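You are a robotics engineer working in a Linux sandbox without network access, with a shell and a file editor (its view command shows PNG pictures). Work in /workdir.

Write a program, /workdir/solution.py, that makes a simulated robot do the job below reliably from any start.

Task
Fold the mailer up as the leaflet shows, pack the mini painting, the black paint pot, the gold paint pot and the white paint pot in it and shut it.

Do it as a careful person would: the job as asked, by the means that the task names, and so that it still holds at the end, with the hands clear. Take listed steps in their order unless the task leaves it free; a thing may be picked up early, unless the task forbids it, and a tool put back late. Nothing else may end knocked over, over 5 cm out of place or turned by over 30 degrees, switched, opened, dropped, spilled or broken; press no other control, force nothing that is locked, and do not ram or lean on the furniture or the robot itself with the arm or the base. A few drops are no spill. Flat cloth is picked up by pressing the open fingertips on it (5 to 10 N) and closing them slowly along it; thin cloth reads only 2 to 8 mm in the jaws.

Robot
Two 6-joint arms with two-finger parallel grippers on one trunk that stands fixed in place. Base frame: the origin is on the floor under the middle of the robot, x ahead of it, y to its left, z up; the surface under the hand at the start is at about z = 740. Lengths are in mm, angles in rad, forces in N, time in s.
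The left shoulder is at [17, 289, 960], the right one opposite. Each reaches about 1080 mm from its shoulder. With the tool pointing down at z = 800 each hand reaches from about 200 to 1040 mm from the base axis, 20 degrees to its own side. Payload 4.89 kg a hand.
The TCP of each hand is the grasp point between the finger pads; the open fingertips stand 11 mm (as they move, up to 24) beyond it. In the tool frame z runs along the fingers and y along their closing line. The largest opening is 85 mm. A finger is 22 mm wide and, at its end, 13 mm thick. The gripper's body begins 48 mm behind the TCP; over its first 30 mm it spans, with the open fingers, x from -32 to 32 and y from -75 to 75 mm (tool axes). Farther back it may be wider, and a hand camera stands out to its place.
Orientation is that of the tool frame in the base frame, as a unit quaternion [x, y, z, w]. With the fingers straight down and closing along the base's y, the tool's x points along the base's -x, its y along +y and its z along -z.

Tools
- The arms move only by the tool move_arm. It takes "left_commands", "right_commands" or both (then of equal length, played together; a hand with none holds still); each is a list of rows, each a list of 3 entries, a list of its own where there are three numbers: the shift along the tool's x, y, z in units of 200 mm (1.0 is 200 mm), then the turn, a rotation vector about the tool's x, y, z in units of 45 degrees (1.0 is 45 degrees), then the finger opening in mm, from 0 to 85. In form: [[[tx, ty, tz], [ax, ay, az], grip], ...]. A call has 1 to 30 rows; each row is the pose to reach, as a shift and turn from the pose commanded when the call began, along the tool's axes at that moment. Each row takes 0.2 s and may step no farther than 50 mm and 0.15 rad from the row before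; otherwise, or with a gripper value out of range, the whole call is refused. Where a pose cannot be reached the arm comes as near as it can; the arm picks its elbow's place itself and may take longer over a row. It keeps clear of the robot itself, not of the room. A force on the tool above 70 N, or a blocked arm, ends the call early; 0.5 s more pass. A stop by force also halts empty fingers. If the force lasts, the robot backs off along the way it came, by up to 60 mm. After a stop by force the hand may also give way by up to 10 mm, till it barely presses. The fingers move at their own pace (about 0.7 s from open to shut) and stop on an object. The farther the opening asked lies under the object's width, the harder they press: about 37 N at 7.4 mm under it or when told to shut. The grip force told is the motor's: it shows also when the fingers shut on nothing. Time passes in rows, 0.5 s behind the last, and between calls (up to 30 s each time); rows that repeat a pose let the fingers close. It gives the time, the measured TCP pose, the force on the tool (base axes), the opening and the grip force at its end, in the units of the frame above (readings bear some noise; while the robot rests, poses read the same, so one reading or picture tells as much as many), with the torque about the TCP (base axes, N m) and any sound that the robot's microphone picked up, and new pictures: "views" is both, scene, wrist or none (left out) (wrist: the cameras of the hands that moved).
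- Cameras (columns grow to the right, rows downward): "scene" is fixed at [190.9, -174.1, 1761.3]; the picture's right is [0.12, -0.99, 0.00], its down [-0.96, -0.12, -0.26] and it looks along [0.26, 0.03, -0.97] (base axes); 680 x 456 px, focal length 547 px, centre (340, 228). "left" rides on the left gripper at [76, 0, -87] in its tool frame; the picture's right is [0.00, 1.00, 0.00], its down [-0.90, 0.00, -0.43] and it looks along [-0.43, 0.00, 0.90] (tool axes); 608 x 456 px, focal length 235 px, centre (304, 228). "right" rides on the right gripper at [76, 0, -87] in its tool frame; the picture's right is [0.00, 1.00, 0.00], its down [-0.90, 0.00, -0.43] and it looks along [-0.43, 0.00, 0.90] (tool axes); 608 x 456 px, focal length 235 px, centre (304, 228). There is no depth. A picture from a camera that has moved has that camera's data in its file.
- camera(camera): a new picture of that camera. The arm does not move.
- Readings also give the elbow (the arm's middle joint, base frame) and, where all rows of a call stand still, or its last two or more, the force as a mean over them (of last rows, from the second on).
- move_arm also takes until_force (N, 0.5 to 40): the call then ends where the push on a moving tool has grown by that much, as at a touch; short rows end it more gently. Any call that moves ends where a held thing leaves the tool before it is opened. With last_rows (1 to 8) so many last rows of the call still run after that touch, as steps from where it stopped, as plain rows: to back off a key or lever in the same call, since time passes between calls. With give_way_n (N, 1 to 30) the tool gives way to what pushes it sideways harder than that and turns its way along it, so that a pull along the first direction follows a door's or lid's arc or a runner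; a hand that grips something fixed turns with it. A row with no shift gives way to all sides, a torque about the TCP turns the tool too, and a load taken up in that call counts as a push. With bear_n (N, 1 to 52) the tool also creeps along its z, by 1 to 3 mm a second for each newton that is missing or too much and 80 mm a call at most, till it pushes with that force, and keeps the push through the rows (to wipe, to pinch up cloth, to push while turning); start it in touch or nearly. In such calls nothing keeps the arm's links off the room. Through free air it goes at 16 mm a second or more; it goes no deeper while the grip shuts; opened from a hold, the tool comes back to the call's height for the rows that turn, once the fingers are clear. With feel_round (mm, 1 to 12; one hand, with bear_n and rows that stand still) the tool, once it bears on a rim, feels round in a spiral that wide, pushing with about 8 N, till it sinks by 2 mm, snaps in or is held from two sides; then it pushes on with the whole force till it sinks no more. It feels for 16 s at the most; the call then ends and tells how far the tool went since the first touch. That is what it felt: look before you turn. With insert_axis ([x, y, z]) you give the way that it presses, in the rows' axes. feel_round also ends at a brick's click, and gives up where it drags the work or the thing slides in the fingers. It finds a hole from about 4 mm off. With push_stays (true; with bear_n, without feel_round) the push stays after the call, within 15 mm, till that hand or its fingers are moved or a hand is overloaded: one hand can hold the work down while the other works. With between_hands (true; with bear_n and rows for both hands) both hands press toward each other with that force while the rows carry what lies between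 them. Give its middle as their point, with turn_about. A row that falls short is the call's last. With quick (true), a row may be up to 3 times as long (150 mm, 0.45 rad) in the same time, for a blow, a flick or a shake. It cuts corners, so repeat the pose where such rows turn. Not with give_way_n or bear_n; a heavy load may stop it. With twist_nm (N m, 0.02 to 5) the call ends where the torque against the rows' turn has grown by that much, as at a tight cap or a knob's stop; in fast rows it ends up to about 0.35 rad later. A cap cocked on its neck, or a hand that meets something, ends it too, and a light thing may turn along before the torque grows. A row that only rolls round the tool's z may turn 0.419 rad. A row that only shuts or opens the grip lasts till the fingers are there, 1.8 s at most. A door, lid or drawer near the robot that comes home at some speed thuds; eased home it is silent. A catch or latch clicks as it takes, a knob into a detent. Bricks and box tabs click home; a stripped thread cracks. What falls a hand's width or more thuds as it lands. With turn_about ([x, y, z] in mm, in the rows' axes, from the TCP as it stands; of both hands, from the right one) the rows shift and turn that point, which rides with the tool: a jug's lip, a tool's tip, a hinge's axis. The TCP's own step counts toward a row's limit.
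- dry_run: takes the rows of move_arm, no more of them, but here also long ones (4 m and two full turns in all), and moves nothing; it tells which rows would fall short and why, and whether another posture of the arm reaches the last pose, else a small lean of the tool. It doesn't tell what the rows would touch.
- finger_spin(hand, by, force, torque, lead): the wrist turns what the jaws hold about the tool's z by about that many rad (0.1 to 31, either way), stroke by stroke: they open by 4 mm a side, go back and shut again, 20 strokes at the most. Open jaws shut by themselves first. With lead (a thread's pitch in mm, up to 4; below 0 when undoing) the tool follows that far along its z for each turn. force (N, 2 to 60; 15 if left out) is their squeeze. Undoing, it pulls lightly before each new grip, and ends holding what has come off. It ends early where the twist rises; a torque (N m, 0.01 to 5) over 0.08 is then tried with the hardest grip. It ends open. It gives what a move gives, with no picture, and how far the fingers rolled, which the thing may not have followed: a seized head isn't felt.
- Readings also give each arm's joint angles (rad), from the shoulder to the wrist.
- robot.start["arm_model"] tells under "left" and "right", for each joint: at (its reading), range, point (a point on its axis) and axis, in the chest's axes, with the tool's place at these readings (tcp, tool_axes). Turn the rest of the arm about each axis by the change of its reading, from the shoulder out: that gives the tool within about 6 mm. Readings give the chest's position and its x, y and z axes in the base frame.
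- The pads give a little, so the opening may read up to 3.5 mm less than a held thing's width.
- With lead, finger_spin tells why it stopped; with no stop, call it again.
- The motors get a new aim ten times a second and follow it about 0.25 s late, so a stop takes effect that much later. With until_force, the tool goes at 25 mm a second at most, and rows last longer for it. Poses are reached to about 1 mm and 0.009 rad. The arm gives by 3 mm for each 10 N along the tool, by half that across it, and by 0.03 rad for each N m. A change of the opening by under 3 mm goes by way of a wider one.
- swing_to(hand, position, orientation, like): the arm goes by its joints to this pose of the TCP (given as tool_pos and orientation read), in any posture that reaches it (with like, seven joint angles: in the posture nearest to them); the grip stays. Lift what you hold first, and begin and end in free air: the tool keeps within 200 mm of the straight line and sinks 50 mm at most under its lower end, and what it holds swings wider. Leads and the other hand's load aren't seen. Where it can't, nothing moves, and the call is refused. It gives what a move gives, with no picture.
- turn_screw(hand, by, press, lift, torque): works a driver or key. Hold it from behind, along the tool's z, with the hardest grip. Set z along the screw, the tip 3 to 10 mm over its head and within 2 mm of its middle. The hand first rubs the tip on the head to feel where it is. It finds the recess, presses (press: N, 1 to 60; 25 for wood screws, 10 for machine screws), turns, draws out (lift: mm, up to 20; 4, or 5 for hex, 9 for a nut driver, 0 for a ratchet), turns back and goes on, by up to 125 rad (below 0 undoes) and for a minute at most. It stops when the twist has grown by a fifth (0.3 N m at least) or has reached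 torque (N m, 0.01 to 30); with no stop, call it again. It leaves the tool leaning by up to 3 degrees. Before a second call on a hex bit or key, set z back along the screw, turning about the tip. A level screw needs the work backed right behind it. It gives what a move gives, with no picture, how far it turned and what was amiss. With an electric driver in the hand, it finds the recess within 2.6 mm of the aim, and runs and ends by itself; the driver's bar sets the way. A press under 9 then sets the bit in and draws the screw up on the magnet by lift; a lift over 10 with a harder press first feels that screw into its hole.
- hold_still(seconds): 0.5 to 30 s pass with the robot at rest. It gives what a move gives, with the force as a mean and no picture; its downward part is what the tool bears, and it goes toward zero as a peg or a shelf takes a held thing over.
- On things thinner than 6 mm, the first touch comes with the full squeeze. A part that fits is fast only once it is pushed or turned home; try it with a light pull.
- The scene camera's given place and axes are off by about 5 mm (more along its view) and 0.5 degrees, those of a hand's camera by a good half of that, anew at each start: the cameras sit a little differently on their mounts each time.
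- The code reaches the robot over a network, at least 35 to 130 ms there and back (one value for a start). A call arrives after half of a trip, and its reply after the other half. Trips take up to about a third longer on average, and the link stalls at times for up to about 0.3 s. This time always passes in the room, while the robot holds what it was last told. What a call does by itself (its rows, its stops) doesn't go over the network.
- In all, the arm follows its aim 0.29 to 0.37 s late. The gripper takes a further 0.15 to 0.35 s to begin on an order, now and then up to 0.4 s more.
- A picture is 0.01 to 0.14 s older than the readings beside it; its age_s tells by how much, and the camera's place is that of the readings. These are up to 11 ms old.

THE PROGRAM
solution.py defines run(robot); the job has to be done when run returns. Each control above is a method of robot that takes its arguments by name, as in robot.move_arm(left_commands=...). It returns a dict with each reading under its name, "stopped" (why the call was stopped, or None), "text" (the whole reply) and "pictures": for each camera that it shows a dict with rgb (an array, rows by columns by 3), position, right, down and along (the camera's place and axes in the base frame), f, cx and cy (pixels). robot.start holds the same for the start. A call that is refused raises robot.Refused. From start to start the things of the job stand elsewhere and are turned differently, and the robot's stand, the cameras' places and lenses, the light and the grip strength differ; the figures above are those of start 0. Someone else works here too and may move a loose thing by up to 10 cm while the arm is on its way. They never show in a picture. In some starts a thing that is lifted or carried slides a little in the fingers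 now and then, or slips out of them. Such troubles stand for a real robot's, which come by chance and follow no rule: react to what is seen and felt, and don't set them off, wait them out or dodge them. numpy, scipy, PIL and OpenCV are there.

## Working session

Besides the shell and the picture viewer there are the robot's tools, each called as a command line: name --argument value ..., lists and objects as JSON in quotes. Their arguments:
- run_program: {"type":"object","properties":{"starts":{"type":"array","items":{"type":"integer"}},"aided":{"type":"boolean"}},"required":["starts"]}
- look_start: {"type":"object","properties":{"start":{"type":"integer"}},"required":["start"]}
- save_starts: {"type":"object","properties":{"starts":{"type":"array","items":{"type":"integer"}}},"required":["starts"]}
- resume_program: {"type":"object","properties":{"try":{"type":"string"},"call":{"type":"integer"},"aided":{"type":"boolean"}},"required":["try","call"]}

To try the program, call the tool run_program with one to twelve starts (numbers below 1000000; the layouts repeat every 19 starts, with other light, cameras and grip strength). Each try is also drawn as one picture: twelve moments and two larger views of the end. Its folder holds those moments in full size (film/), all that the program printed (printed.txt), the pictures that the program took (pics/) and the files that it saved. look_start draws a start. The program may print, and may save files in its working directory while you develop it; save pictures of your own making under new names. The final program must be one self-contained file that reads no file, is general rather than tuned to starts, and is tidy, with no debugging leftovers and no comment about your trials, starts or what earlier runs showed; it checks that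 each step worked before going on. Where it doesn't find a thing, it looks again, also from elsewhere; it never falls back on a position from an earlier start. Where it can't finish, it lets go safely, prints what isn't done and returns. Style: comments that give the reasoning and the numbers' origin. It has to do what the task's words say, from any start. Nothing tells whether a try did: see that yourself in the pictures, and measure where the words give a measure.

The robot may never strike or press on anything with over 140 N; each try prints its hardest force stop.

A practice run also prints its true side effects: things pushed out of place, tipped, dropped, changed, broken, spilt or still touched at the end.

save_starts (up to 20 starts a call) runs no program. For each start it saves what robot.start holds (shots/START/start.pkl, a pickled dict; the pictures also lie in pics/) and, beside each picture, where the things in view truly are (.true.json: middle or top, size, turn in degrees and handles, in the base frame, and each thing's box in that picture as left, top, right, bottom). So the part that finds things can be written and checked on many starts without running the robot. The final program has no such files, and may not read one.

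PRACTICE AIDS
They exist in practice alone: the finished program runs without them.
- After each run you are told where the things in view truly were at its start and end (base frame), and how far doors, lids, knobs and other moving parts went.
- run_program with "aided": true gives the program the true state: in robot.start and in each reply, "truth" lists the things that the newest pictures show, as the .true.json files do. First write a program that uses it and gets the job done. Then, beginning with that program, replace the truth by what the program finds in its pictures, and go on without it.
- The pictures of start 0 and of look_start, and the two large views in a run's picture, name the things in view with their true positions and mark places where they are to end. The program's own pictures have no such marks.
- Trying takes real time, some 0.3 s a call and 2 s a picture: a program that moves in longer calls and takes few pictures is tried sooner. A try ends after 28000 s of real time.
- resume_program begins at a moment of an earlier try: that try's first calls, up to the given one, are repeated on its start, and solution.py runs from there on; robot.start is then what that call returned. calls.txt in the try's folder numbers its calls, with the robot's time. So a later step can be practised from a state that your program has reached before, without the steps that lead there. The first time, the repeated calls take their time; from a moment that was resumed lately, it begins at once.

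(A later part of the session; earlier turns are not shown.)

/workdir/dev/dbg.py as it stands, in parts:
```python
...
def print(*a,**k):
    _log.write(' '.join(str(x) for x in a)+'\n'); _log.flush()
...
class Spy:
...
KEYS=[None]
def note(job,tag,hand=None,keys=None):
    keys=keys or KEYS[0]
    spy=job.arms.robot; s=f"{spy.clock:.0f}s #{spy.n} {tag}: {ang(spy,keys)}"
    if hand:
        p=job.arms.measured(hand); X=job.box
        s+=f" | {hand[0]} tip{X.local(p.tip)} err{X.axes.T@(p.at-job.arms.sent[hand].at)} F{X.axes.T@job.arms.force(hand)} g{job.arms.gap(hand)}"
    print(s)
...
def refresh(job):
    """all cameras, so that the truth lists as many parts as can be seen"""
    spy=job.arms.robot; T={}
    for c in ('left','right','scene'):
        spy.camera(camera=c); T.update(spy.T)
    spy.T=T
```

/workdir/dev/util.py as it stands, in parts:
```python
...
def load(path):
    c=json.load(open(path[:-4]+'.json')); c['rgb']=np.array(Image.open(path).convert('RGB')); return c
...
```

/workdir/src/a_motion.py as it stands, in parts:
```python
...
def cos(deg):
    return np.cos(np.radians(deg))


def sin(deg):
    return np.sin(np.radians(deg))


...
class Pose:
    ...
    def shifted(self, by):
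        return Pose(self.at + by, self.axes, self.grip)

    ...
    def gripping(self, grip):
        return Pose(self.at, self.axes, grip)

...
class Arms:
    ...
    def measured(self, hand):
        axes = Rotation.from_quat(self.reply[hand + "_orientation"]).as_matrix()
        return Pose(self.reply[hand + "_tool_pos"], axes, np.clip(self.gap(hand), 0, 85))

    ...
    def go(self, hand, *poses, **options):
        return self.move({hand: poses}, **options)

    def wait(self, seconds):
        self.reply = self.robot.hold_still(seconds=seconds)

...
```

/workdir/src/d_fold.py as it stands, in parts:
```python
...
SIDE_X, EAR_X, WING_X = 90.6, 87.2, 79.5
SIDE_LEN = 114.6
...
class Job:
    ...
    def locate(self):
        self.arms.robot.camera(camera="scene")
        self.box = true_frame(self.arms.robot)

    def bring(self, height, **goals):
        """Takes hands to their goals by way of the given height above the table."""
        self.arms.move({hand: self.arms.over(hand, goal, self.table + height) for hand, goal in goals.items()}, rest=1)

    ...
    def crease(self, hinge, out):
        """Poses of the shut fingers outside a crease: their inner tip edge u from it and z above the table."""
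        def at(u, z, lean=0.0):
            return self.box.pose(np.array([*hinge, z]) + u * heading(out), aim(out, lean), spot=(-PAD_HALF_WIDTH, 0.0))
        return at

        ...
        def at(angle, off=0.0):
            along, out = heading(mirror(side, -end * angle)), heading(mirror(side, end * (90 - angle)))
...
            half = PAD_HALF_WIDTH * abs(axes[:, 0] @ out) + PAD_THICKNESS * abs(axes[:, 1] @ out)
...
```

```bash
cd /workdir; ls; ls src dev; cat mk.sh last.sh; cat src/a_motion.py
```

```text
__pycache__
dev
last.sh
mk.sh
pics
runs
shots
solution.py
src
start0
tmp
dev:
dbg.py
e1.py
e2.py
e3.py
e4.py
e5.py
e6.py
kin.py
lay.py
lib0.py
m1.py
m2.py
m3.py
util.py

src:
a_motion.py
d_fold.py
#!/bin/bash
cd /workdir; cat src/*.py dev/dbg.py dev/$1.py > solution.py; python3 -m py_compile solution.py; date +%T
#!/bin/bash
d=$(ls -d /workdir/runs/* | tail -1); echo $d $(date +%T); cut -c1-220 $d/log.txt | tail -${1:-60}
import re

import cv2
import numpy as np
from scipy.spatial.transform import Rotation

HANDS = ("left", "right")
UP = np.array([0.0, 0.0, 1.0])
# Fingers straight down, camera on the +x side.
UPRIGHT = np.diag([1.0, -1.0, -1.0])
PAD_HALF_WIDTH = 11.0
PAD_THICKNESS = 8.0


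class Trouble(Exception):
    """A step did not work and cannot be mended."""


def cos(deg):
    return np.cos(np.radians(deg))


def sin(deg):
    return np.sin(np.radians(deg))


def heading(deg):
    return np.array([cos(deg), sin(deg), 0.0])


def turn(axis, deg):
    return Rotation.from_rotvec(np.radians(deg) * np.asarray(axis, float)).as_matrix()


def wrap(deg, period=360.0):
    return (deg + period / 2) % period - period / 2


def aim(camera, lean=0.0, toward=None):
    """Tool axes: camera on the side `camera` (a heading), the hand leaning by `lean` to `toward`."""
    toward = camera if toward is None else toward
    return turn(heading(toward + 90), lean) @ turn(UP, camera) @ UPRIGHT


def tip_reach(gap):
    """How far the fingertips stand beyond the TCP: they ride on 57.5 mm links, 11 mm open to 24 shut."""
    return np.sqrt(57.5 ** 2 - (gap / 2 - 5.7) ** 2) - 33.0


def split(axes):
    """A hand's axes as its lean (a level rotation vector) and its spin from the rest pose (degrees)."""
    body = -axes[:, 2]
    hinge = np.cross(UP, body)
    size = np.linalg.norm(hinge)
    lean = hinge / size * np.arctan2(size, body[2]) if size > 1e-9 else np.zeros(3)
    side = Rotation.from_rotvec(-lean).apply(axes[:, 0])
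    return lean, wrap(np.degrees(np.arctan2(side[1], side[0])) - 180)


def blend(first, second, share):
    """Axes between two others. The spin never crosses 180 degrees, where the wrist's range ends."""
    (lean0, spin0), (lean1, spin1) = split(first), split(second)
    lean = Rotation.from_rotvec(lean0 + share * (lean1 - lean0)).as_matrix()
    return lean @ turn(UP, 180 + spin0 + share * (spin1 - spin0)) @ UPRIGHT


class Pose:
    """A hand's TCP, tool axes and finger opening in the base frame."""

    def __init__(self, at, axes, grip):
        self.at, self.axes, self.grip = np.asarray(at, float), axes, float(grip)

    def shifted(self, by):
        return Pose(self.at + by, self.axes, self.grip)

    def raised(self, by):
        return self.shifted(by * UP)

    def gripping(self, grip):
        return Pose(self.at, self.axes, grip)

    @property
    def tip(self):
        return self.at + self.axes[:, 2] * tip_reach(self.grip)


class Frame:
    """A level frame on the table: origin and yaw (degrees) in the base frame."""

    def __init__(self, origin, yaw):
        self.origin, self.yaw = np.asarray(origin, float), float(yaw)
        self.axes = turn(UP, yaw)

    def world(self, point):
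        return self.origin + np.asarray(point, float) @ self.axes.T

    def local(self, point):
        return (np.asarray(point, float) - self.origin) @ self.axes

    def pose(self, point, axes, grip=0.0, gap=None, spot=(0.0, 0.0)):
        """The pose that puts the fingertips' middle (or `spot`, tool x and y from it) at `point`."""
        offset = np.array([spot[0], spot[1], tip_reach(grip if gap is None else gap)])
        return Pose(self.world(np.asarray(point, float) - axes @ offset), self.axes @ axes, grip)


class Arms:
    """Turns lists of poses into move_arm rows and keeps track of the commanded poses."""

    def __init__(self, robot):
        self.robot = robot
        self.reply = robot.start
        self.sent = {hand: self.measured(hand) for hand in HANDS}
        self.heard = ""

    def gap(self, hand):
        return self.reply[hand + "_finger_gap"]

    def measured(self, hand):
        axes = Rotation.from_quat(self.reply[hand + "_orientation"]).as_matrix()
        return Pose(self.reply[hand + "_tool_pos"], axes, np.clip(self.gap(hand), 0, 85))

    def force(self, hand):
        return np.array(self.reply.get(hand + "_mean force", self.reply[hand + "_wrist_force"]))

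    @staticmethod
    def _steps(start, poses, step):
        """Rows of at most `step` mm and 0.14 rad (the limit is 0.15)."""
        rows = []
        for goal in poses:
            (lean0, spin0), (lean1, spin1) = split(start.axes), split(goal.axes)
            angle = np.hypot(np.linalg.norm(lean1 - lean0), np.radians(spin1 - spin0))
            count = max(1, int(np.ceil(max(np.linalg.norm(goal.at - start.at) / step, angle / 0.13) - 1e-6)))
            for k in range(1, count + 1):
                share = k / count
                rows.append(Pose(start.at + share * (goal.at - start.at),
                                 blend(start.axes, goal.axes, share), goal.grip))
            start = goal
        return rows

    def _commands(self, hand, rows):
        base = self.sent[hand]
        return [[(base.axes.T @ (row.at - base.at) / 200).tolist(),
                 (Rotation.from_matrix(base.axes.T @ row.axes).as_rotvec() / (np.pi / 4)).tolist(),
                 float(np.clip(row.grip, 0, 85))] for row in rows]

    @staticmethod
    def _row(why, count):
        """The number of the row in which a call stopped."""
        found = re.search(r"row (\d+)", why)
        return min(int(found.group(1)), count) if found else count

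    def _after_stop(self, hand, rows, why):
        """The commanded pose that the robot keeps after a call that ended early."""
        now, index = self.measured(hand), self._row(why, len(rows))
        if "row's line" not in why:
            return now.gripping(rows[index - 1].grip)
        first, second = ([self.sent[hand]] + rows)[index - 1:index + 1]
        way = second.at - first.at
        share = (now.at - first.at) @ way / (way @ way) if way @ way > 1e-9 else 0.0
        return Pose(first.at + share * way, blend(first.axes, second.axes, np.clip(share, 0, 1)), second.grip)

    def _plan(self, ways, step, rest):
        plans = {hand: self._steps(self.sent[hand], poses, step) for hand, poses in ways.items()}
        count = max(len(rows) for rows in plans.values()) + rest
        return {hand: rows + rows[-1:] * (count - len(rows)) for hand, rows in plans.items()}

    def move(self, ways, step=45.0, rest=0, carrying=False, **options):
        """Plays {hand: poses} together, then `rest` still rows. Returns why it stopped early, or None."""
        plans = self._plan(ways, step, rest)
        while all(plans.values()):
            parts = {hand: rows[:30] for hand, rows in plans.items()}
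            commands = {hand + "_commands": self._commands(hand, rows) for hand, rows in parts.items()}
            self.reply = self.robot.move_arm(views="none", **commands, **options)
            self.heard += " ".join(line for line in self.reply["text"].splitlines() if "sound" in line)
            why = self.reply["stopped"]
            short = [key for key in self.reply if "out of reach" in key]
            for hand, rows in parts.items():
                if any(key.startswith(hand) for key in short):
                    self.sent[hand] = self.measured(hand).gripping(rows[-1].grip)
                else:
                    self.sent[hand] = self._after_stop(hand, rows, why) if why else rows[-1]
            if short:
                raise Trouble(f"{short[0]}: {self.reply[short[0]]}")
            if not why:
                plans = {hand: rows[30:] for hand, rows in plans.items()}
            elif "passed its limit" in why:
                raise Trouble(why)
            elif "left the tool" in why and not carrying:
                # Open fingers that were pressed on the card read like a grip, so lifting them reads like a loss.
                done = self._row(why, len(next(iter(parts.values())))) - 1
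                plans = self._plan({hand: rows[done:] for hand, rows in plans.items()}, 49.0, 0)
            else:
                return why
        return None

    def go(self, hand, *poses, **options):
        return self.move({hand: poses}, **options)

    def wait(self, seconds):
        self.reply = self.robot.hold_still(seconds=seconds)

    def grip(self, hand, grip):
        return self.go(hand, self.sent[hand].gripping(grip))

    def over(self, hand, goal, height):
        """Poses that take a hand up to where its tips are at `height`, across, and down to `goal`."""
        start = self.sent[hand]
        return [start.raised(max(0.0, height - start.tip[2])), goal.raised(max(0.0, height - goal.tip[2])), goal]
```

```bash
cd /workdir; cat src/d_fold.py; cat dev/dbg.py dev/m1.py dev/m3.py
```

```text
CARD = 2.8
MID = CARD / 2
WALL_Y, WALL_H = 51.4, 55.5
LID_Y, FLAP_Y, FLAP_LEN = 106.5, 206.0, 48.0
SIDE_X, EAR_X, WING_X = 90.6, 87.2, 79.5
SIDE_LEN = 114.6
HAND_OF = {1: "right", -1: "left"}


def mirror(side, deg):
    """A heading meant for the mailer's right side (side 1), as it is on the given side."""
    return deg if side > 0 else 180 - deg


class Job:
    def __init__(self, robot):
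        self.arms = Arms(robot)
        self.table = 740.0
        self.box = None

    def locate(self):
        self.arms.robot.camera(camera="scene")
        self.box = true_frame(self.arms.robot)

    def bring(self, height, **goals):
        """Takes hands to their goals by way of the given height above the table."""
        self.arms.move({hand: self.arms.over(hand, goal, self.table + height) for hand, goal in goals.items()}, rest=1)

    def holder(self, x, y, toward, lean, grip=0.0):
        """The pose, leaning over its camera, whose fingertips' lowest edge just touches the card at x, y."""
        return self.box.pose([x, y, CARD], aim(toward, lean), grip, spot=(PAD_HALF_WIDTH, 0.0))

    def press(self, hand, touch, newtons, brace=(0.0, 0.0)):
        """Presses on the card and leans `brace` (N, the mailer's axes) against the other hand's push to come."""
        arms, wanted = self.arms, newtons * UP - self.box.axes @ [*brace, 0.0]
        arms.go(hand, touch.raised(-newtons / 3.4), step=8, rest=2)
        for _ in range(4):
            note(self, "press", hand)
            force = arms.force(hand)
            if np.abs(force - wanted).max() < 3.5:
                return
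            sunk = max(1.0, arms.measured(hand).at[2] - arms.sent[hand].at[2])
            stiffness = np.array([3.0, 3.0, np.clip(force[2] / sunk, 2.0, 3.5)])
            arms.go(hand, arms.sent[hand].shifted(np.clip((force - wanted) / stiffness, -9, 9)), step=8, rest=2)
        if arms.force(hand)[2] < 0.7 * newtons:
            raise Trouble("the mailer is not under the holding hand")

    def crease(self, hinge, out):
        """Poses of the shut fingers outside a crease: their inner tip edge u from it and z above the table."""
        def at(u, z, lean=0.0):
            return self.box.pose(np.array([*hinge, z]) + u * heading(out), aim(out, lean), spot=(-PAD_HALF_WIDTH, 0.0))
        return at

    def lift_edge(self, hand, at, out, length, push):
        arms, outward = self.arms, self.box.axes @ heading(out)
        arms.go(hand, at(length + 8, -1.4), step=8, rest=1)
        note(self, "down", hand)
        r = u = length - push / 2.0
        for _ in range(5):
            arms.go(hand, at(u, -1.4), step=5, rest=2)
            force = arms.force(hand) @ outward
            note(self, "edge %.1f" % (u - r), hand)
            if abs(force - push) < push / 5:
                break
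            u -= np.clip((push - force) / 2.2, -4, 4)
        shift = u - r
        arms.go(hand, *[at(shift + r * cos(a), (r + 2) * sin(a)) for a in (3, 6, 10, 14, 19, 24, 30, 36, 43)], step=length / 7)
        note(self, "lifted", hand)
        arms.go(hand, at(shift + length * 0.98, length * 0.35), at(shift + length + 3, max(3.0, length * 0.25 - 11)), step=15)
        note(self, "let go", hand)
        return [at((length - 4) * cos(a) + MID * sin(a), max(3.0, length * sin(a) - 11)) for a in range(14, 87, 6)]

    @staticmethod
    def on_face(at, angle, r, lean=0.0):
        return at(r * cos(angle) + MID * sin(angle), MID + r * sin(angle) - MID * cos(angle), lean)

    def raise_front(self):
        arms = self.arms
        touch = self.holder(-30, 26, np.clip(90 - self.box.yaw, 90, 180), 33)
        at = self.crease((28, -WALL_Y), -90)
        self.bring(100, left=touch.raised(15), right=at(WALL_H + 8, 15))
        self.press("left", touch, 40, (0, -7))
        rise = self.lift_edge("right", at, -90, WALL_H, 17)
        arms.go("right", *rise, *[self.on_face(at, a, 42) for a in np.linspace(90, 151, 8)], step=9, rest=3)
        note(self, "over", "right")
        arms.wait(8)
        note(self, "held", "right")
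        arms.go("right", *[self.on_face(at, a, 42) for a in (135, 118, 100)], at(22, 45), at(25, 90), step=20)
        note(self, "released", "right")
        arms.go("left", touch.raised(80))

    def shift_box(self, *stations):
        arms, axes = self.arms, aim(180)
        grasp = lambda frame, grip: frame.pose([-35, -WALL_Y - 1.5, 30], axes, grip, gap=CARD)
        self.bring(110, left=grasp(self.box, 40))
        arms.grip("left", 0)
        note(self, "gripped", "left")
        way = []
        for start, end in zip((self.box,) + stations, stations):
            for share in np.linspace(0, 1, 2 + int(abs(end.yaw - start.yaw) / 15))[1:]:
                way.append(grasp(Frame(start.origin + share * (end.origin - start.origin),
                                       start.yaw + share * (end.yaw - start.yaw)), 0))
        arms.go("left", *way, step=30, rest=2, carrying=True)
        self.box = stations[-1]
        note(self, "shifted", "left")
        arms.grip("left", 30)
        arms.go("left", arms.sent["left"].raised(70))

    def raise_back(self):
        arms = self.arms
        touch = self.holder(0, 135, -90, 33, 85)
        at = self.crease((0, FLAP_Y), 90)
        self.bring(100, right=touch.raised(15), left=at(FLAP_LEN + 8, 15))
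        self.press("right", touch, 38, (0, 7))
        rise = self.lift_edge("left", at, 90, FLAP_LEN, 17)
        arms.go("left", *rise, self.on_face(at, 90, 35), self.on_face(at, 100, 35), step=9, rest=2)
        note(self, "flap up", "left")

        at, reach = self.crease((-55, WALL_Y), 90), FLAP_Y - WALL_Y
        arms.go("left", at(reach + 45, 35), at(reach + 45, 18, 15), step=25)
        note(self, "flap free", "left")
        touch = self.holder(-143, -15, 180, 21)
        arms.go("right", *arms.over("right", touch.raised(15), self.table + 100), rest=1)
        self.press("right", touch, 30)
        on_flap = lambda a: at((reach + 2) * cos(a) - 17 * sin(a), MID + (reach + 2) * sin(a) + 17 * cos(a), 15)
        arms.go("left", on_flap(0), step=10, rest=2)
        note(self, "on flap", "left")
        arms.go("left", *[on_flap(a) for a in range(5, 31, 5)], step=15, rest=2)
        note(self, "lid 30", "left")
        arms.go("left", *[on_flap(a) for a in range(35, 61, 5)], step=15, rest=2)
        note(self, "lid 60", "left")
        arms.go("left", *[on_flap(a) for a in (50, 40, 30)], at(reach + 15, 85, 25), at(reach + 10, 25, 33), step=30)
        note(self, "lid let go", "left")
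        under = [at(reach * cos(a) - 10, MID + reach * sin(a) - 17, 33) for a in range(15, 61, 9)]
        behind = lambda a: self.on_face(at, a, np.interp(a, [75, 115], [135, 44]), np.interp(a, [100, 140], [33, 10]))
        arms.go("left", *under, *[behind(a) for a in (67, 75)], step=25, rest=2)
        note(self, "under", "left")
        arms.go("left", *[behind(a) for a in range(81, 152, 7)], step=18, rest=3)
        note(self, "over", "left")
        arms.wait(8)
        note(self, "held", "left")
        arms.go("left", *[self.on_face(at, a, 44, lean) for a, lean in ((135, 15), (120, 22), (105, 28))], at(25, 45, 33), at(100, 80, 20), step=25)
        note(self, "released", "left")
        arms.go("right", touch.shifted(self.box.axes @ [-10, 0, 30]), touch.shifted(self.box.axes @ [-20, -100, 100]))

    def tuck_ear(self, side, end):
        arms, hand = self.arms, HAND_OF[side]

        def at(angle, off=0.0):
            along, out = heading(mirror(side, -end * angle)), heading(mirror(side, end * (90 - angle)))
            axes = aim(mirror(side, -min(angle, 90)), np.interp(angle, [60, 120], [27, 22])) if end > 0 else aim(-90, 10)
            half = PAD_HALF_WIDTH * abs(axes[:, 0] @ out) + PAD_THICKNESS * abs(axes[:, 1] @ out)
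            return self.box.pose([side * EAR_X, end * WALL_Y, 11 if end > 0 else 25] + 35 * along + (MID + half + off) * out, axes)
        outside = at(0, 12).shifted(self.box.axes @ [side * 45, 0, 0])
        self.bring(90, **{hand: outside})
        arms.go(hand, at(0, 12), *[at(a) for a in range(0, 21, 10)], step=15)
        note(self, "ear 20", hand)
        arms.go(hand, *[at(a) for a in range(30, 41, 10)], step=15)
        note(self, "ear 40", hand)
        arms.go(hand, *[at(a) for a in range(50, 91, 10)], step=15)
        note(self, "ear 90", hand)
        arms.go(hand, *[at(a) for a in range(100, 151, 10)], step=15, rest=3)
        note(self, "ear 150", hand)
        arms.go(hand, *[at(a) for a in (135, 120, 105, 90, 75)], at(70, 12), step=20)
        note(self, "ear free", hand)

    def roll_side(self, side):
        arms, hand, out = self.arms, HAND_OF[side], mirror(side, 0)
        at = self.crease((side * SIDE_X, -28), out)
        self.bring(80, **{hand: at(SIDE_LEN + 8, 15)})
        rise = self.lift_edge(hand, at, out, SIDE_LEN, 8)
        arms.go(hand, *rise[:-1], self.on_face(at, 90, 100, 8), step=15, rest=3)
        note(self, "side up", hand)
        arms.go(hand, self.on_face(at, 70, 100, 8), at(SIDE_LEN, 85))
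        note(self, "side free", hand)

        def pusher(x, z, y=-14.0, gap=43.0):
            """The pose with the inner finger's back at x and its tip at z."""
            return self.box.pose([side * (x + PAD_THICKNESS + gap / 2), y, z], aim(-90, 12), gap)
        arms.go(hand, pusher(SIDE_X + SIDE_LEN + 5, 50))
        note(self, "pusher", hand)
        arms.go(hand, *[pusher(SIDE_X + SIDE_LEN * cos(a) + MID, SIDE_LEN * sin(a) - 14) for a in range(34, 91, 8)], step=18, rest=2)
        note(self, "pushed up", hand)
        arms.go(hand, *[pusher(EAR_X + 44 * cos(a) + 3 * sin(a), 57 + 44 * sin(a) - 2 * cos(a)) for a in range(100, 181, 10)], step=12, rest=2)
        note(self, "pushed over", hand)
        arms.go(hand, pusher(43, 38, -8), step=8, rest=2)
        note(self, "pushed down 1", hand)
        arms.go(hand, pusher(43, 20, -3), step=8, rest=2)
        note(self, "pushed down 2", hand)
        for gap in (32, 21, 10):
            arms.go(hand, pusher(SIDE_X + MID + 1 - gap - PAD_THICKNESS, 16, -3, gap), rest=2)
            note(self, "pinch", hand)
        arms.go(hand, self.box.pose([side * EAR_X, -3, 14], aim(-90, 12), 0, gap=10), rest=3)
        note(self, "pinched", hand)
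# ---- development helpers
import os, json, time
np.set_printoptions(precision=1, suppress=True, linewidth=200)
_log=open('log.txt','w')
def print(*a,**k):
    _log.write(' '.join(str(x) for x in a)+'\n'); _log.flush()
SHORT={'front wall':'F','back wall':'B','lid':'Lid','tuck flap':'T','left front ear':'lfe','right front ear':'rfe','left back ear':'lbe','right back ear':'rbe','left outer wall':'lo','left wall top':'lt','left inner wall':'li','right outer wall':'ro','right wall top':'rt','right inner wall':'ri','left lid wing':'lw','right lid wing':'rw'}
START=int(os.getcwd().split('start')[-1]) if 'start' in os.getcwd() else -1
class Spy:
    def __init__(s,r):
        s.r=r; s.start=r.start; s.Refused=r.Refused; s.n=0; s.T={t['name']:t for t in r.start.get('truth',[])}; s.clock=r.start['clock']
    def __getattr__(s,k):
        f=getattr(s.r,k)
        def g(*a,**kw):
            rep=f(*a,**kw); s.n+=1; s.clock=rep.get('clock',s.clock)
            if 'truth' in rep: s.T={t['name']:t for t in rep['truth']}
            if rep.get('stopped') and 'as was asked' not in rep['stopped']: print('   STOP',s.n,rep['stopped'][:120])
            for l in rep.get('text','').splitlines():
                if 'sound' in l or 'heard' in l or 'click' in l: print('   SOUND',s.n,l)
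            return rep
        return g
def true_frame(spy):
    T=spy.T; m=T['mailer']; yaws=[m['yaw']]
    for k,d in (('front wall',180),('back wall',0),('left outer wall',90),('right outer wall',-90),('lid',0),('tuck flap',0)):
        if 'mailer '+k in T:
            a=T['mailer '+k]['axis']; yaws.append(m['yaw']+wrap(np.degrees(np.arctan2(a[1],a[0]))-d-m['yaw'])); break
    return Frame([m['centre'][0],m['centre'][1],740.],np.mean(yaws))
def ang(spy,keys=None):
    T=spy.T; m=T.get('mailer',{})
    return ' '.join(f"{v}={T['mailer '+k]['now']:.0f}" for k,v in SHORT.items() if 'mailer '+k in T and (v in keys.split() if keys else abs(T['mailer '+k]['now'])>2))+f" @{np.array(m.get('centre',[0])).astype(int)}{m.get('yaw')} t{m.get('tilt')}"
KEYS=[None]
def note(job,tag,hand=None,keys=None):
    keys=keys or KEYS[0]
    spy=job.arms.robot; s=f"{spy.clock:.0f}s #{spy.n} {tag}: {ang(spy,keys)}"
    if hand:
        p=job.arms.measured(hand); X=job.box
        s+=f" | {hand[0]} tip{X.local(p.tip)} err{X.axes.T@(p.at-job.arms.sent[hand].at)} F{X.axes.T@job.arms.force(hand)} g{job.arms.gap(hand)}"
    print(s)
def snap(job,name,cam):
    p=job.arms.robot.camera(camera=cam)['pictures'][cam]; cv2.imwrite(name+'.png',p['rgb'][...,::-1])

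def refresh(job):
    """all cameras, so that the truth lists as many parts as can be seen"""
    spy=job.arms.robot; T={}
    for c in ('left','right','scene'):
        spy.camera(camera=c); T.update(spy.T)
    spy.T=T
def run(robot):
    spy=Spy(robot); job=Job(spy); arms=job.arms
    job.locate()
    try:
        job.raise_front(); job.locate(); note(job,'front')
        arms.go('right',Pose([450,-150,920],aim(-90),0))
        job.shift_box(Frame([500,320,740],job.box.yaw),Frame([500,320,740],0),Frame([550,280,740],0))
        arms.go('left',job.box.pose([0,280,120],aim(90)))
        job.locate(); note(job,'A')
        job.raise_back(); job.locate(); note(job,'back')
        arms.go('right',Pose([450,-100,920],aim(-90),0))
        arms.go('left',job.box.pose([-200,120,150],aim(150)),job.box.pose([-200,-60,150],aim(180)))
        job.shift_box(Frame([500,320,740],0),Frame([500,310,740],-90))
        arms.go('left',job.box.pose([-250,-30,150],aim(-90)))
        job.locate(); note(job,'B')
    except Trouble as e: print('TROUBLE',e)
def run(robot):
    spy=Spy(robot); job=Job(spy); arms=job.arms
    job.locate(); arms.sent['right'].grip=0
    KEYS[0]='F B Lid rfe rbe ro rt ri'
    try:
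        job.bring(110,left=job.box.pose([-62, -WALL_Y - 1.5, 22], aim(180), 40, gap=CARD)); arms.grip('left',0)
        job.tuck_ear(1,1)
        job.tuck_ear(1,-1); refresh(job); note(job,'ears')
        arms.grip('left',30)
        touch=job.box.pose([-58,-8,CARD],aim(-90,24,180),0,spot=(0,-PAD_THICKNESS))
        job.bring(80,left=touch.raised(15))
        job.press('left',touch,25,(4,0))
        job.locate()
        job.roll_side(1); refresh(job); note(job,'rolled')
        arms.grip('right',40); arms.go('right',arms.sent['right'].raised(80),job.box.pose([100,-70,100],aim(-90,25),70),rest=2); refresh(job)
        note(job,'end')
    except Trouble as e: print('TROUBLE',e)
```

```bash
cd /workdir; ls runs; cat runs/024*/log.txt | cut -c1-220; tail -30 runs/024*/calls.txt | cut -c1-200; ls runs/024*; ls runs/024*/film start0/pics
```

```text
002_start13
003_start13
004_start13
005_start13
006_start13
007_start13
008_start13
009_start15
010_start15
011_start15
012_start15
013_start15
014_start15
015_start13
016_start13
016_start15
016_start2
017_start13
017_start8
018_start13
018_start32
018_start51
019_start13
019_start8
020_start13
021_start13
022_start13
023_start13
024_start13
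147s #5 ear 20: F=90 rfe=-0 rbe=23 ro=0 rt=-0 ri=-0 @[495 310 742]-89.0 t1 | r tip[122.8  49.1  12.4] err[-0.1  0.9  1.2] F[6.2 1.6 1.2] g0.1
148s #6 ear 40: F=90 rfe=-0 rbe=44 ro=0 rt=-0 ri=-0 @[494 308 742]-90.0 t0 | r tip[120.5  36.6  11.9] err[0.4 0.6 0.9] F[1.2 0.3 1.2] g0.1
151s #7 ear 90: F=90 B=87 rfe=-0 rbe=100 ro=0 rt=-0 ri=-0 @[494 309 742]-90.0 t0 | r tip[97.2 17.5 12.2] err[0.6 1.1 1.3] F[ 1.2 -0.2  0.1] g0.1
153s #8 ear 150: F=90 B=80 Lid=4 rfe=-0 rbe=155 ro=0 rt=-0 @[495 308 742]-90.0 t0 | r tip[63.3 22.8 12.6] err[-0.7  1.2  1.5] F[ 0.4 -0.4  0. ] g0.1
156s #9 ear free: F=90 rfe=-0 rbe=73 ro=0 rt=-0 ri=-0 @[494 308 742]-90.0 t0 | r tip[118.4  26.6  12. ] err[-0.8  0.7  1. ] F[ 0.2  0.4 -0.1] g0.1
160s #11 ear 20: F=90 rfe=26 rbe=73 ro=0 rt=-0 ri=-0 @[496 309 742]-89.0 t0 | r tip[124.  -52.6  25.8] err[-1.   0.4  0.9] F[ 0.4 -2.5 -0.2] g0.1
161s #12 ear 40: F=90 rfe=33 rbe=73 ro=0 rt=-0 ri=-0 @[499 312 742]-87.0 t0 | r tip[123.1 -40.9  26.3] err[-0.5 -0.5  1.4] F[ 2.3 -4.5  2.1] g0.1
163s #13 ear 90: F=90 rfe=102 rbe=73 ro=0 rt=-0 ri=-0 @[494 309 742]-90.0 t0 | r tip[ 96.1 -15.7  25.9] err[-0.5  0.8  1. ] F[ 1.  -0.8 -0.2] g0.1
165s #14 ear 150: F=90 B=79 rfe=150 rbe=73 ro=0 rt=-0 @[494 308 742]-90.0 t0 | r tip[ 64.3 -20.7  25.8] err[0.  0.5 0.9] F[0.4 0.5 0.3] g0.1
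167s #15 ear free: F=90 rfe=76 rbe=73 ro=0 rt=-0 ri=-0 @[494 308 742]-90.0 t0 | r tip[121.1 -25.6  25.4] err[-1.1  1.4  0.5] F[-0.3  0.2  1.6] g0.1
167s #18 ears: F=90 rfe=76 rbe=73 ro=0 rt=-0 ri=-0 @[494 308 742]-90.0 t0
175s #21 press: F=84 rfe=75 rbe=73 ro=0 rt=-0 ri=-0 @[494 308 741]-90.0 t0 | l tip[-65.1  -8.5   3.1] err[ 0.2 -0.6 10.9] F[ 3.5 -4.2 35.7] g0.2
176s #22 press: F=84 rfe=75 rbe=73 ro=0 rt=-0 ri=-0 @[494 308 741]-90.0 t0 | l tip[-65.   -8.5   3.3] err[-2.   0.8  7.9] F[-4.5 -1.8 27.6] g0.2
182s #25 down: F=84 B=79 rt=-0 ri=-0 @[494 308 741]-90.0 t0 | r tip[223.4 -28.   -0.5] err[-0.8  0.   0.9] F[ 0.4 -1.1  5.6] g0.1
184s #26 edge 0.0: F=84 B=79 ro=0 rt=0 ri=-0 @[494 308 741]-90.0 t0 | r tip[216.7 -27.8  -0.1] err[4.1 0.3 1.3] F[14.4  0.1  3.8] g0.1
185s #27 edge 2.9: F=84 B=79 ro=0 rt=0 ri=-0 @[494 308 741]-90.0 t0 | r tip[216.7 -27.9  -0.2] err[1.4 0.2 1.2] F[6.6 0.4 1.6] g0.1
188s #28 lifted: F=84 B=79 rt=-1 ri=-0 @[494 308 741]-90.0 t0 | r tip[185.3 -28.8  78.1] err[-0.  -0.8  1.3] F[ 0.3  0.5 -0.1] g0.1
190s #29 let go: F=84 B=79 rt=-1 ri=-0 @[494 308 741]-90.0 t0 | r tip[221.9 -27.3  19.7] err[-0.2  0.7  2. ] F[0.2 0.  1.3] g0.1
194s #30 side up: F=84 B=79 rfe=75 @[494 308 741]-90.0 t0 | r tip[101.8 -27.3 101.1] err[-1.1  0.8  1.2] F[-0.1 -0.1  0.3] g0.1
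195s #31 side free: F=84 B=79 rt=-1 ri=-0 @[494 308 741]-90.0 t0 | r tip[213.6 -27.3  84. ] err[-2.6  0.9 -1. ] F[0.1 0.6 0. ] g0.1
198s #32 pusher: F=84 B=79 rt=-1 ri=-0 @[494 307 741]-90.0 t0 | r tip[240.  -13.6  51.1] err[0.4 0.4 1. ] F[0.3 0.1 0.7] g43.7
201s #33 pushed up: F=84 B=79 rfe=75 @[494 307 741]-90.0 t0 | r tip[121.7 -13.1 102.7] err[0.3 0.9 2. ] F[-0.2  0.2  0.1] g43.7
204s #34 pushed over: F=84 B=79 rfe=75 rbe=73 ro=2 @[494 307 741]-90.0 t0 | r tip[ 70.2 -13.1  61. ] err[-2.4  1.   1.9] F[ 0.2 -0.2  0. ] g43.7
206s #35 pushed down 1: F=92 B=79 rfe=73 rbe=73 ro=2 @[494 307 741]-90.0 t0 | r tip[71.7 -4.4 43.6] err[-0.9  3.5  5.5] F[1.3 5.1 6.9] g43.7
207s #36 pushed down 2: F=93 B=79 rfe=73 rbe=73 ro=0 @[493 307 741]-90.0 t0 | r tip[71.7 -0.1 36.5] err[-1.1  2.8 16.2] F[ 2.3  1.1 26.9] g45.0
209s #37 pinch: F=93 rfe=73 rbe=73 ro=0 rt=0 @[493 307 741]-90.0 t0 | r tip[76.9  1.  35.7] err[-0.3  3.8 19.5] F[ 4.9  2.  34.2] g33.1
210s #38 pinch: F=93 rfe=73 rbe=73 ro=0 rt=0 @[493 307 741]-90.0 t0 | r tip[81.3  1.5 35.2] err[-1.4  4.4 19.1] F[ 3.9  3.1 33.1] g22.1
211s #39 pinch: F=84 B=75 rfe=66 rbe=66 ro=2 rt=0 @[491 307 741]-92.0 t0 | r tip[87.2 -2.7 17.1] err[-0.9  0.3  1.1] F[ 1.6  3.9 12.8] g9.8
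213s #40 pinched: F=84 B=75 rfe=66 rbe=66 ro=2 rt=0 @[491 307 741]-92.0 t0 | r tip[86.7 -2.3 15.5] err[-0.6  0.8  1.2] F[ 0.1 -0.1 -0.5] g0.0
213s #43 rolled: F=84 B=75 rfe=66 rbe=66 ro=2 rt=0 @[491 307 741]-92.0 t0
217s #48 end: F=84 B=75 Lid=4 rfe=63 @[491 307 741]-92.0 t0
73 169.0 s move_arm
74 173.3 s move_arm
75 175.0 s move_arm
76 176.3 s move_arm
77 176.4 s camera
78 180.7 s move_arm
79 182.2 s move_arm
80 183.9 s move_arm
81 185.2 s move_arm
82 187.7 s move_arm
83 189.6 s move_arm
84 193.7 s move_arm
85 194.9 s move_arm
86 198.3 s move_arm
87 201.2 s move_arm
88 204.1 s move_arm
89 205.7 s move_arm
90 207.4 s move_arm
91 208.7 s move_arm
92 210.0 s move_arm
93 211.3 s move_arm
94 212.8 s move_arm
95 212.9 s camera
96 213.0 s camera
97 213.1 s camera
98 214.6 s move_arm
99 217.3 s move_arm
100 217.4 s camera
101 217.6 s camera
102 217.7 s camera
calls.txt
film
film.png
log.txt
pics
printed.txt
solution.py
runs/024_start13/film:
00_136s.png
01_136s.png
02_136s.png
03_153s.png
04_163s.png
05_168s.png
06_176s.png
07_188s.png
08_198s.png
09_213s.png
10_218s.png
11_218s.png

start0/pics:
000_left.json
000_left.png
000_right.json
000_right.png
000_scene.json
000_scene.png
```

View /workdir/start0/pics/000_scene.png

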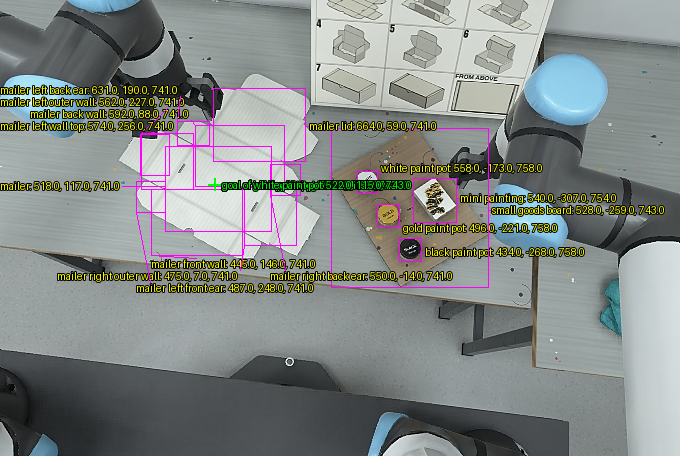

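View /workdir/runs/024_start13/film.png

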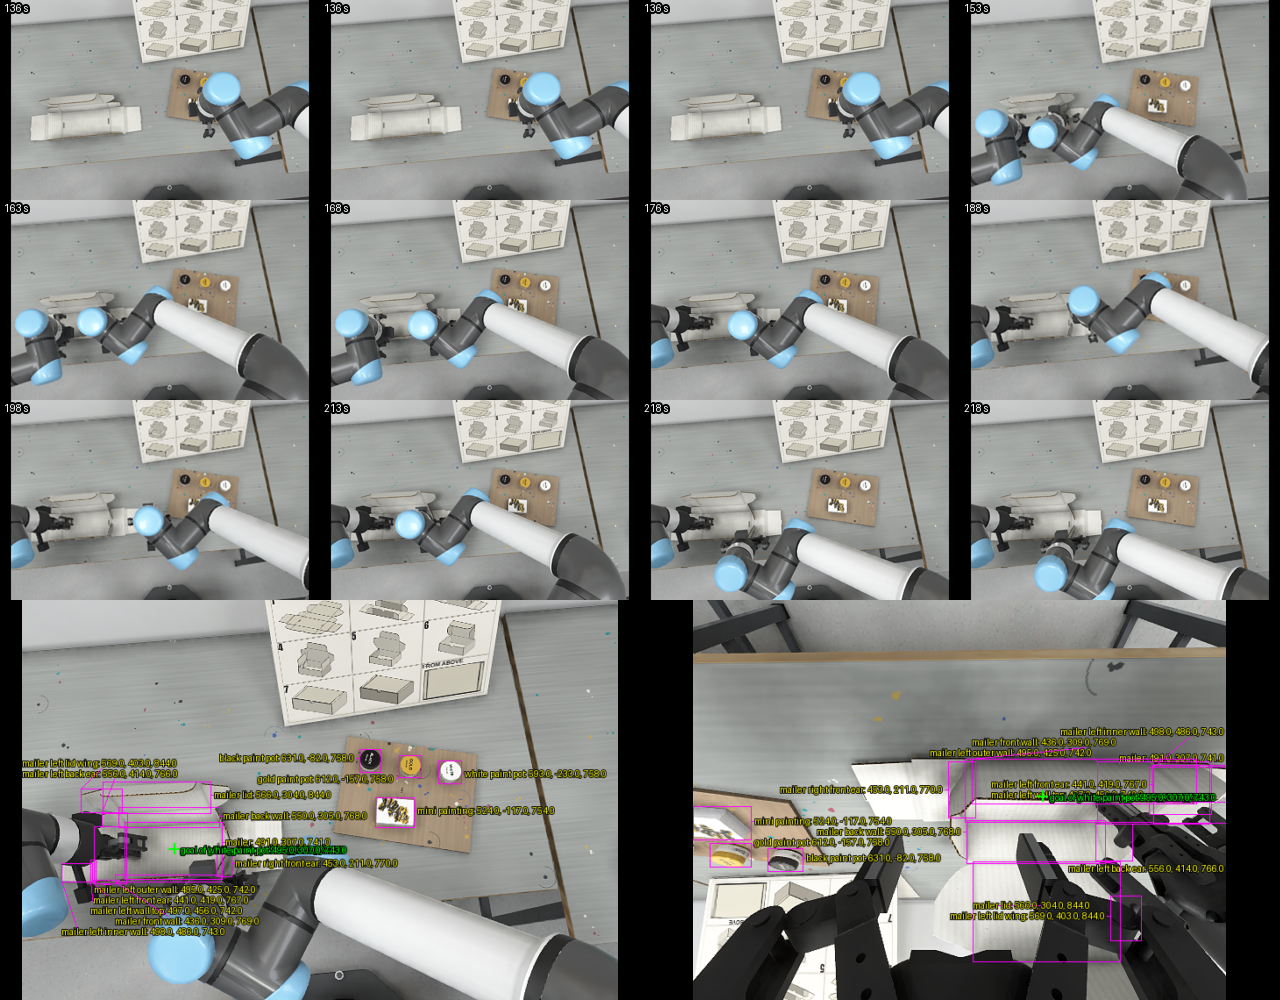

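```bash
cd /workdir; ls runs/024*/pics; python3 -c "
import json
T=json.load(open('shots/13/pics/000_scene.true.json'))
T=T if isinstance(T,list) else T.get('things',T)
for t in T: print(json.dumps(t)[:420])
" | head -40
```

```text
074_scene.json
074_scene.png
075_scene.json
075_scene.png
093_left.json
093_left.png
094_right.json
094_right.png
095_scene.json
095_scene.png
100_scene.json
100_scene.png
121_left.json
121_left.png
122_right.json
122_right.png
123_scene.json
123_scene.png
126_left.json
126_left.png
127_right.json
127_right.png
128_scene.json
128_scene.png
{"name": "mailer", "centre": [538.0, 237.0, 741.0], "size": [181.0, 103.0, 3.0], "yaw": -95.0, "tilt": 0, "foot_top_z": [740.0, 743.0], "box": [158, 225, 269, 286]}
{"name": "mini painting", "centre": [524.0, -117.0, 754.0], "size": [50.0, 70.0, 17.0], "yaw": 170.0, "tilt": 0, "foot_top_z": [746.0, 763.0], "box": [403, 225, 447, 259]}
{"name": "mailer inside", "top": [542.0, 237.0, 743.0], "size": [137.0, 76.0], "yaw": -95.0}
{"name": "black paint pot", "centre": [631.0, -82.0, 758.0], "size": [40.0, 40.0, 24.0], "yaw": 158.0, "tilt": 0, "foot_top_z": [746.0, 769.0], "box": [385, 170, 409, 196]}
{"name": "gold paint pot", "centre": [612.0, -157.0, 758.0], "size": [40.0, 40.0, 24.0], "yaw": 167.0, "tilt": 0, "foot_top_z": [746.0, 769.0], "box": [430, 177, 455, 202]}
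{"name": "white paint pot", "centre": [593.0, -233.0, 758.0], "size": [40.0, 40.0, 24.0], "yaw": 176.0, "tilt": 0, "foot_top_z": [746.0, 769.0], "box": [475, 183, 501, 209]}
{"name": "mailer left back ear", "centre": [625.0, 340.0, 741.0], "handles": [[622.0, 357.0, 741.0]], "moves": "turns", "axis": [1.0, -0.09, 0.0], "pivot": [625.0, 317.0, 741.0], "now": 0.0, "shut_open": [90.0, 0.0], "box": [137, 196, 166, 224]}
{"name": "mailer left outer wall", "centre": [548.0, 355.0, 741.0], "moves": "turns", "axis": [1.0, -0.09, 0.0], "pivot": [546.0, 327.0, 741.0], "now": -0.0, "shut_open": [90.0, 0.0], "box": [124, 225, 162, 287]}
{"name": "mailer left wall top", "centre": [551.0, 386.0, 741.0], "moves": "turns", "axis": [1.0, -0.09, 0.0], "pivot": [551.0, 382.0, 741.0], "now": -0.0, "shut_open": [90.0, 0.0], "box": [121, 227, 130, 284]}
{"name": "mailer left inner wall", "centre": [553.0, 416.0, 741.0], "handles": [[555.0, 435.0, 741.0]], "moves": "turns", "axis": [1.0, -0.09, 0.0], "pivot": [551.0, 389.0, 741.0], "now": -0.0, "shut_open": [90.0, 0.0], "box": [89, 227, 126, 284]}
{"name": "mailer left lid wing", "centre": [703.0, 322.0, 741.0], "handles": [[715.0, 340.0, 741.0]], "moves": "turns", "axis": [1.0, -0.09, 0.0], "pivot": [699.0, 303.0, 741.0], "now": 0.0, "shut_open": [90.0, 0.0], "box": [147, 145, 174, 194]}
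{"name": "mailer back wall", "centre": [617.0, 230.0, 741.0], "moves": "turns", "axis": [-0.09, -1.0, 0.0], "pivot": [589.0, 233.0, 741.0], "now": -0.0, "shut_open": [90.0, 0.0], "box": [164, 194, 269, 226]}
{"name": "mailer left front ear", "centre": [470.0, 353.0, 741.0], "handles": [[475.0, 370.0, 741.0]], "moves": "turns", "axis": [1.0, -0.09, 0.0], "pivot": [466.0, 331.0, 741.0], "now": -0.0, "shut_open": [90.0, 0.0], "box": [129, 287, 160, 317]}
{"name": "mailer lid", "centre": [694.0, 223.0, 741.0], "moves": "turns", "axis": [-0.09, -1.0, 0.0], "pivot": [644.0, 228.0, 741.0], "now": -0.0, "shut_open": [90.0, 0.0], "box": [171, 141, 266, 195]}
{"name": "mailer front wall", "centre": [460.0, 244.0, 741.0], "moves": "turns", "axis": [0.09, 1.0, 0.0], "pivot": [487.0, 241.0, 741.0], "now": 0.0, "shut_open": [90.0, 0.0], "box": [157, 285, 266, 319]}
{"name": "mailer tuck flap", "centre": [767.0, 217.0, 741.0], "handles": [[783.0, 216.0, 741.0]], "moves": "turns", "axis": [-0.09, -1.0, 0.0], "pivot": [743.0, 219.0, 741.0], "now": -0.0, "shut_open": [90.0, 0.0], "box": [178, 116, 263, 142]}
```

```bash
cd /workdir; cat > dev/m4.py <<'EOF'
def run(robot):
    spy=Spy(robot); job=Job(spy); arms=job.arms
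    job.locate(); arms.sent['right'].grip=0; arms.sent['left'].grip=0
    arms.sent['left'].at[2]-=8; 
    KEYS[0]='F B Lid rfe rbe ro rt ri'
    try:
        hand='right'; at=job.crease((SIDE_X,-28),0); L=SIDE_LEN
        job.bring(80,right=at(L+8,15))
        arms.go(hand,at(L+6,-0.5),step=8,rest=1); note(job,'down',hand)
        axis=(arms.sent[hand].axes.T@(job.box.axes@[-1,0,0])).tolist()
        p=arms.sent[hand]
        arms.go(hand,p,rest=6,bear_n=7,insert_axis=axis); note(job,'bear',hand); print(arms.reply['text'])
        arms.wait(0.5); note(job,'after',hand)
        p=arms.sent[hand]=arms.measured(hand).gripping(0)
        rows=[p]*3+[p.shifted(job.box.axes@[L*(cos(a)-1),0,L*sin(a)]) for a in (1,2,3,4.5,6,8,10,12,14,17,20,23,26)]
        arms.go(hand,*rows,rest=2,bear_n=7,insert_axis=axis); note(job,'bear up',hand); print(arms.reply['text'])
        refresh(job); note(job,'seen',hand)
    except Trouble as e: print('TROUBLE',e)
    except robot.Refused as e: print('REFUSED',e)
EOF
./mk.sh m4
```

```text
10:49:21
```

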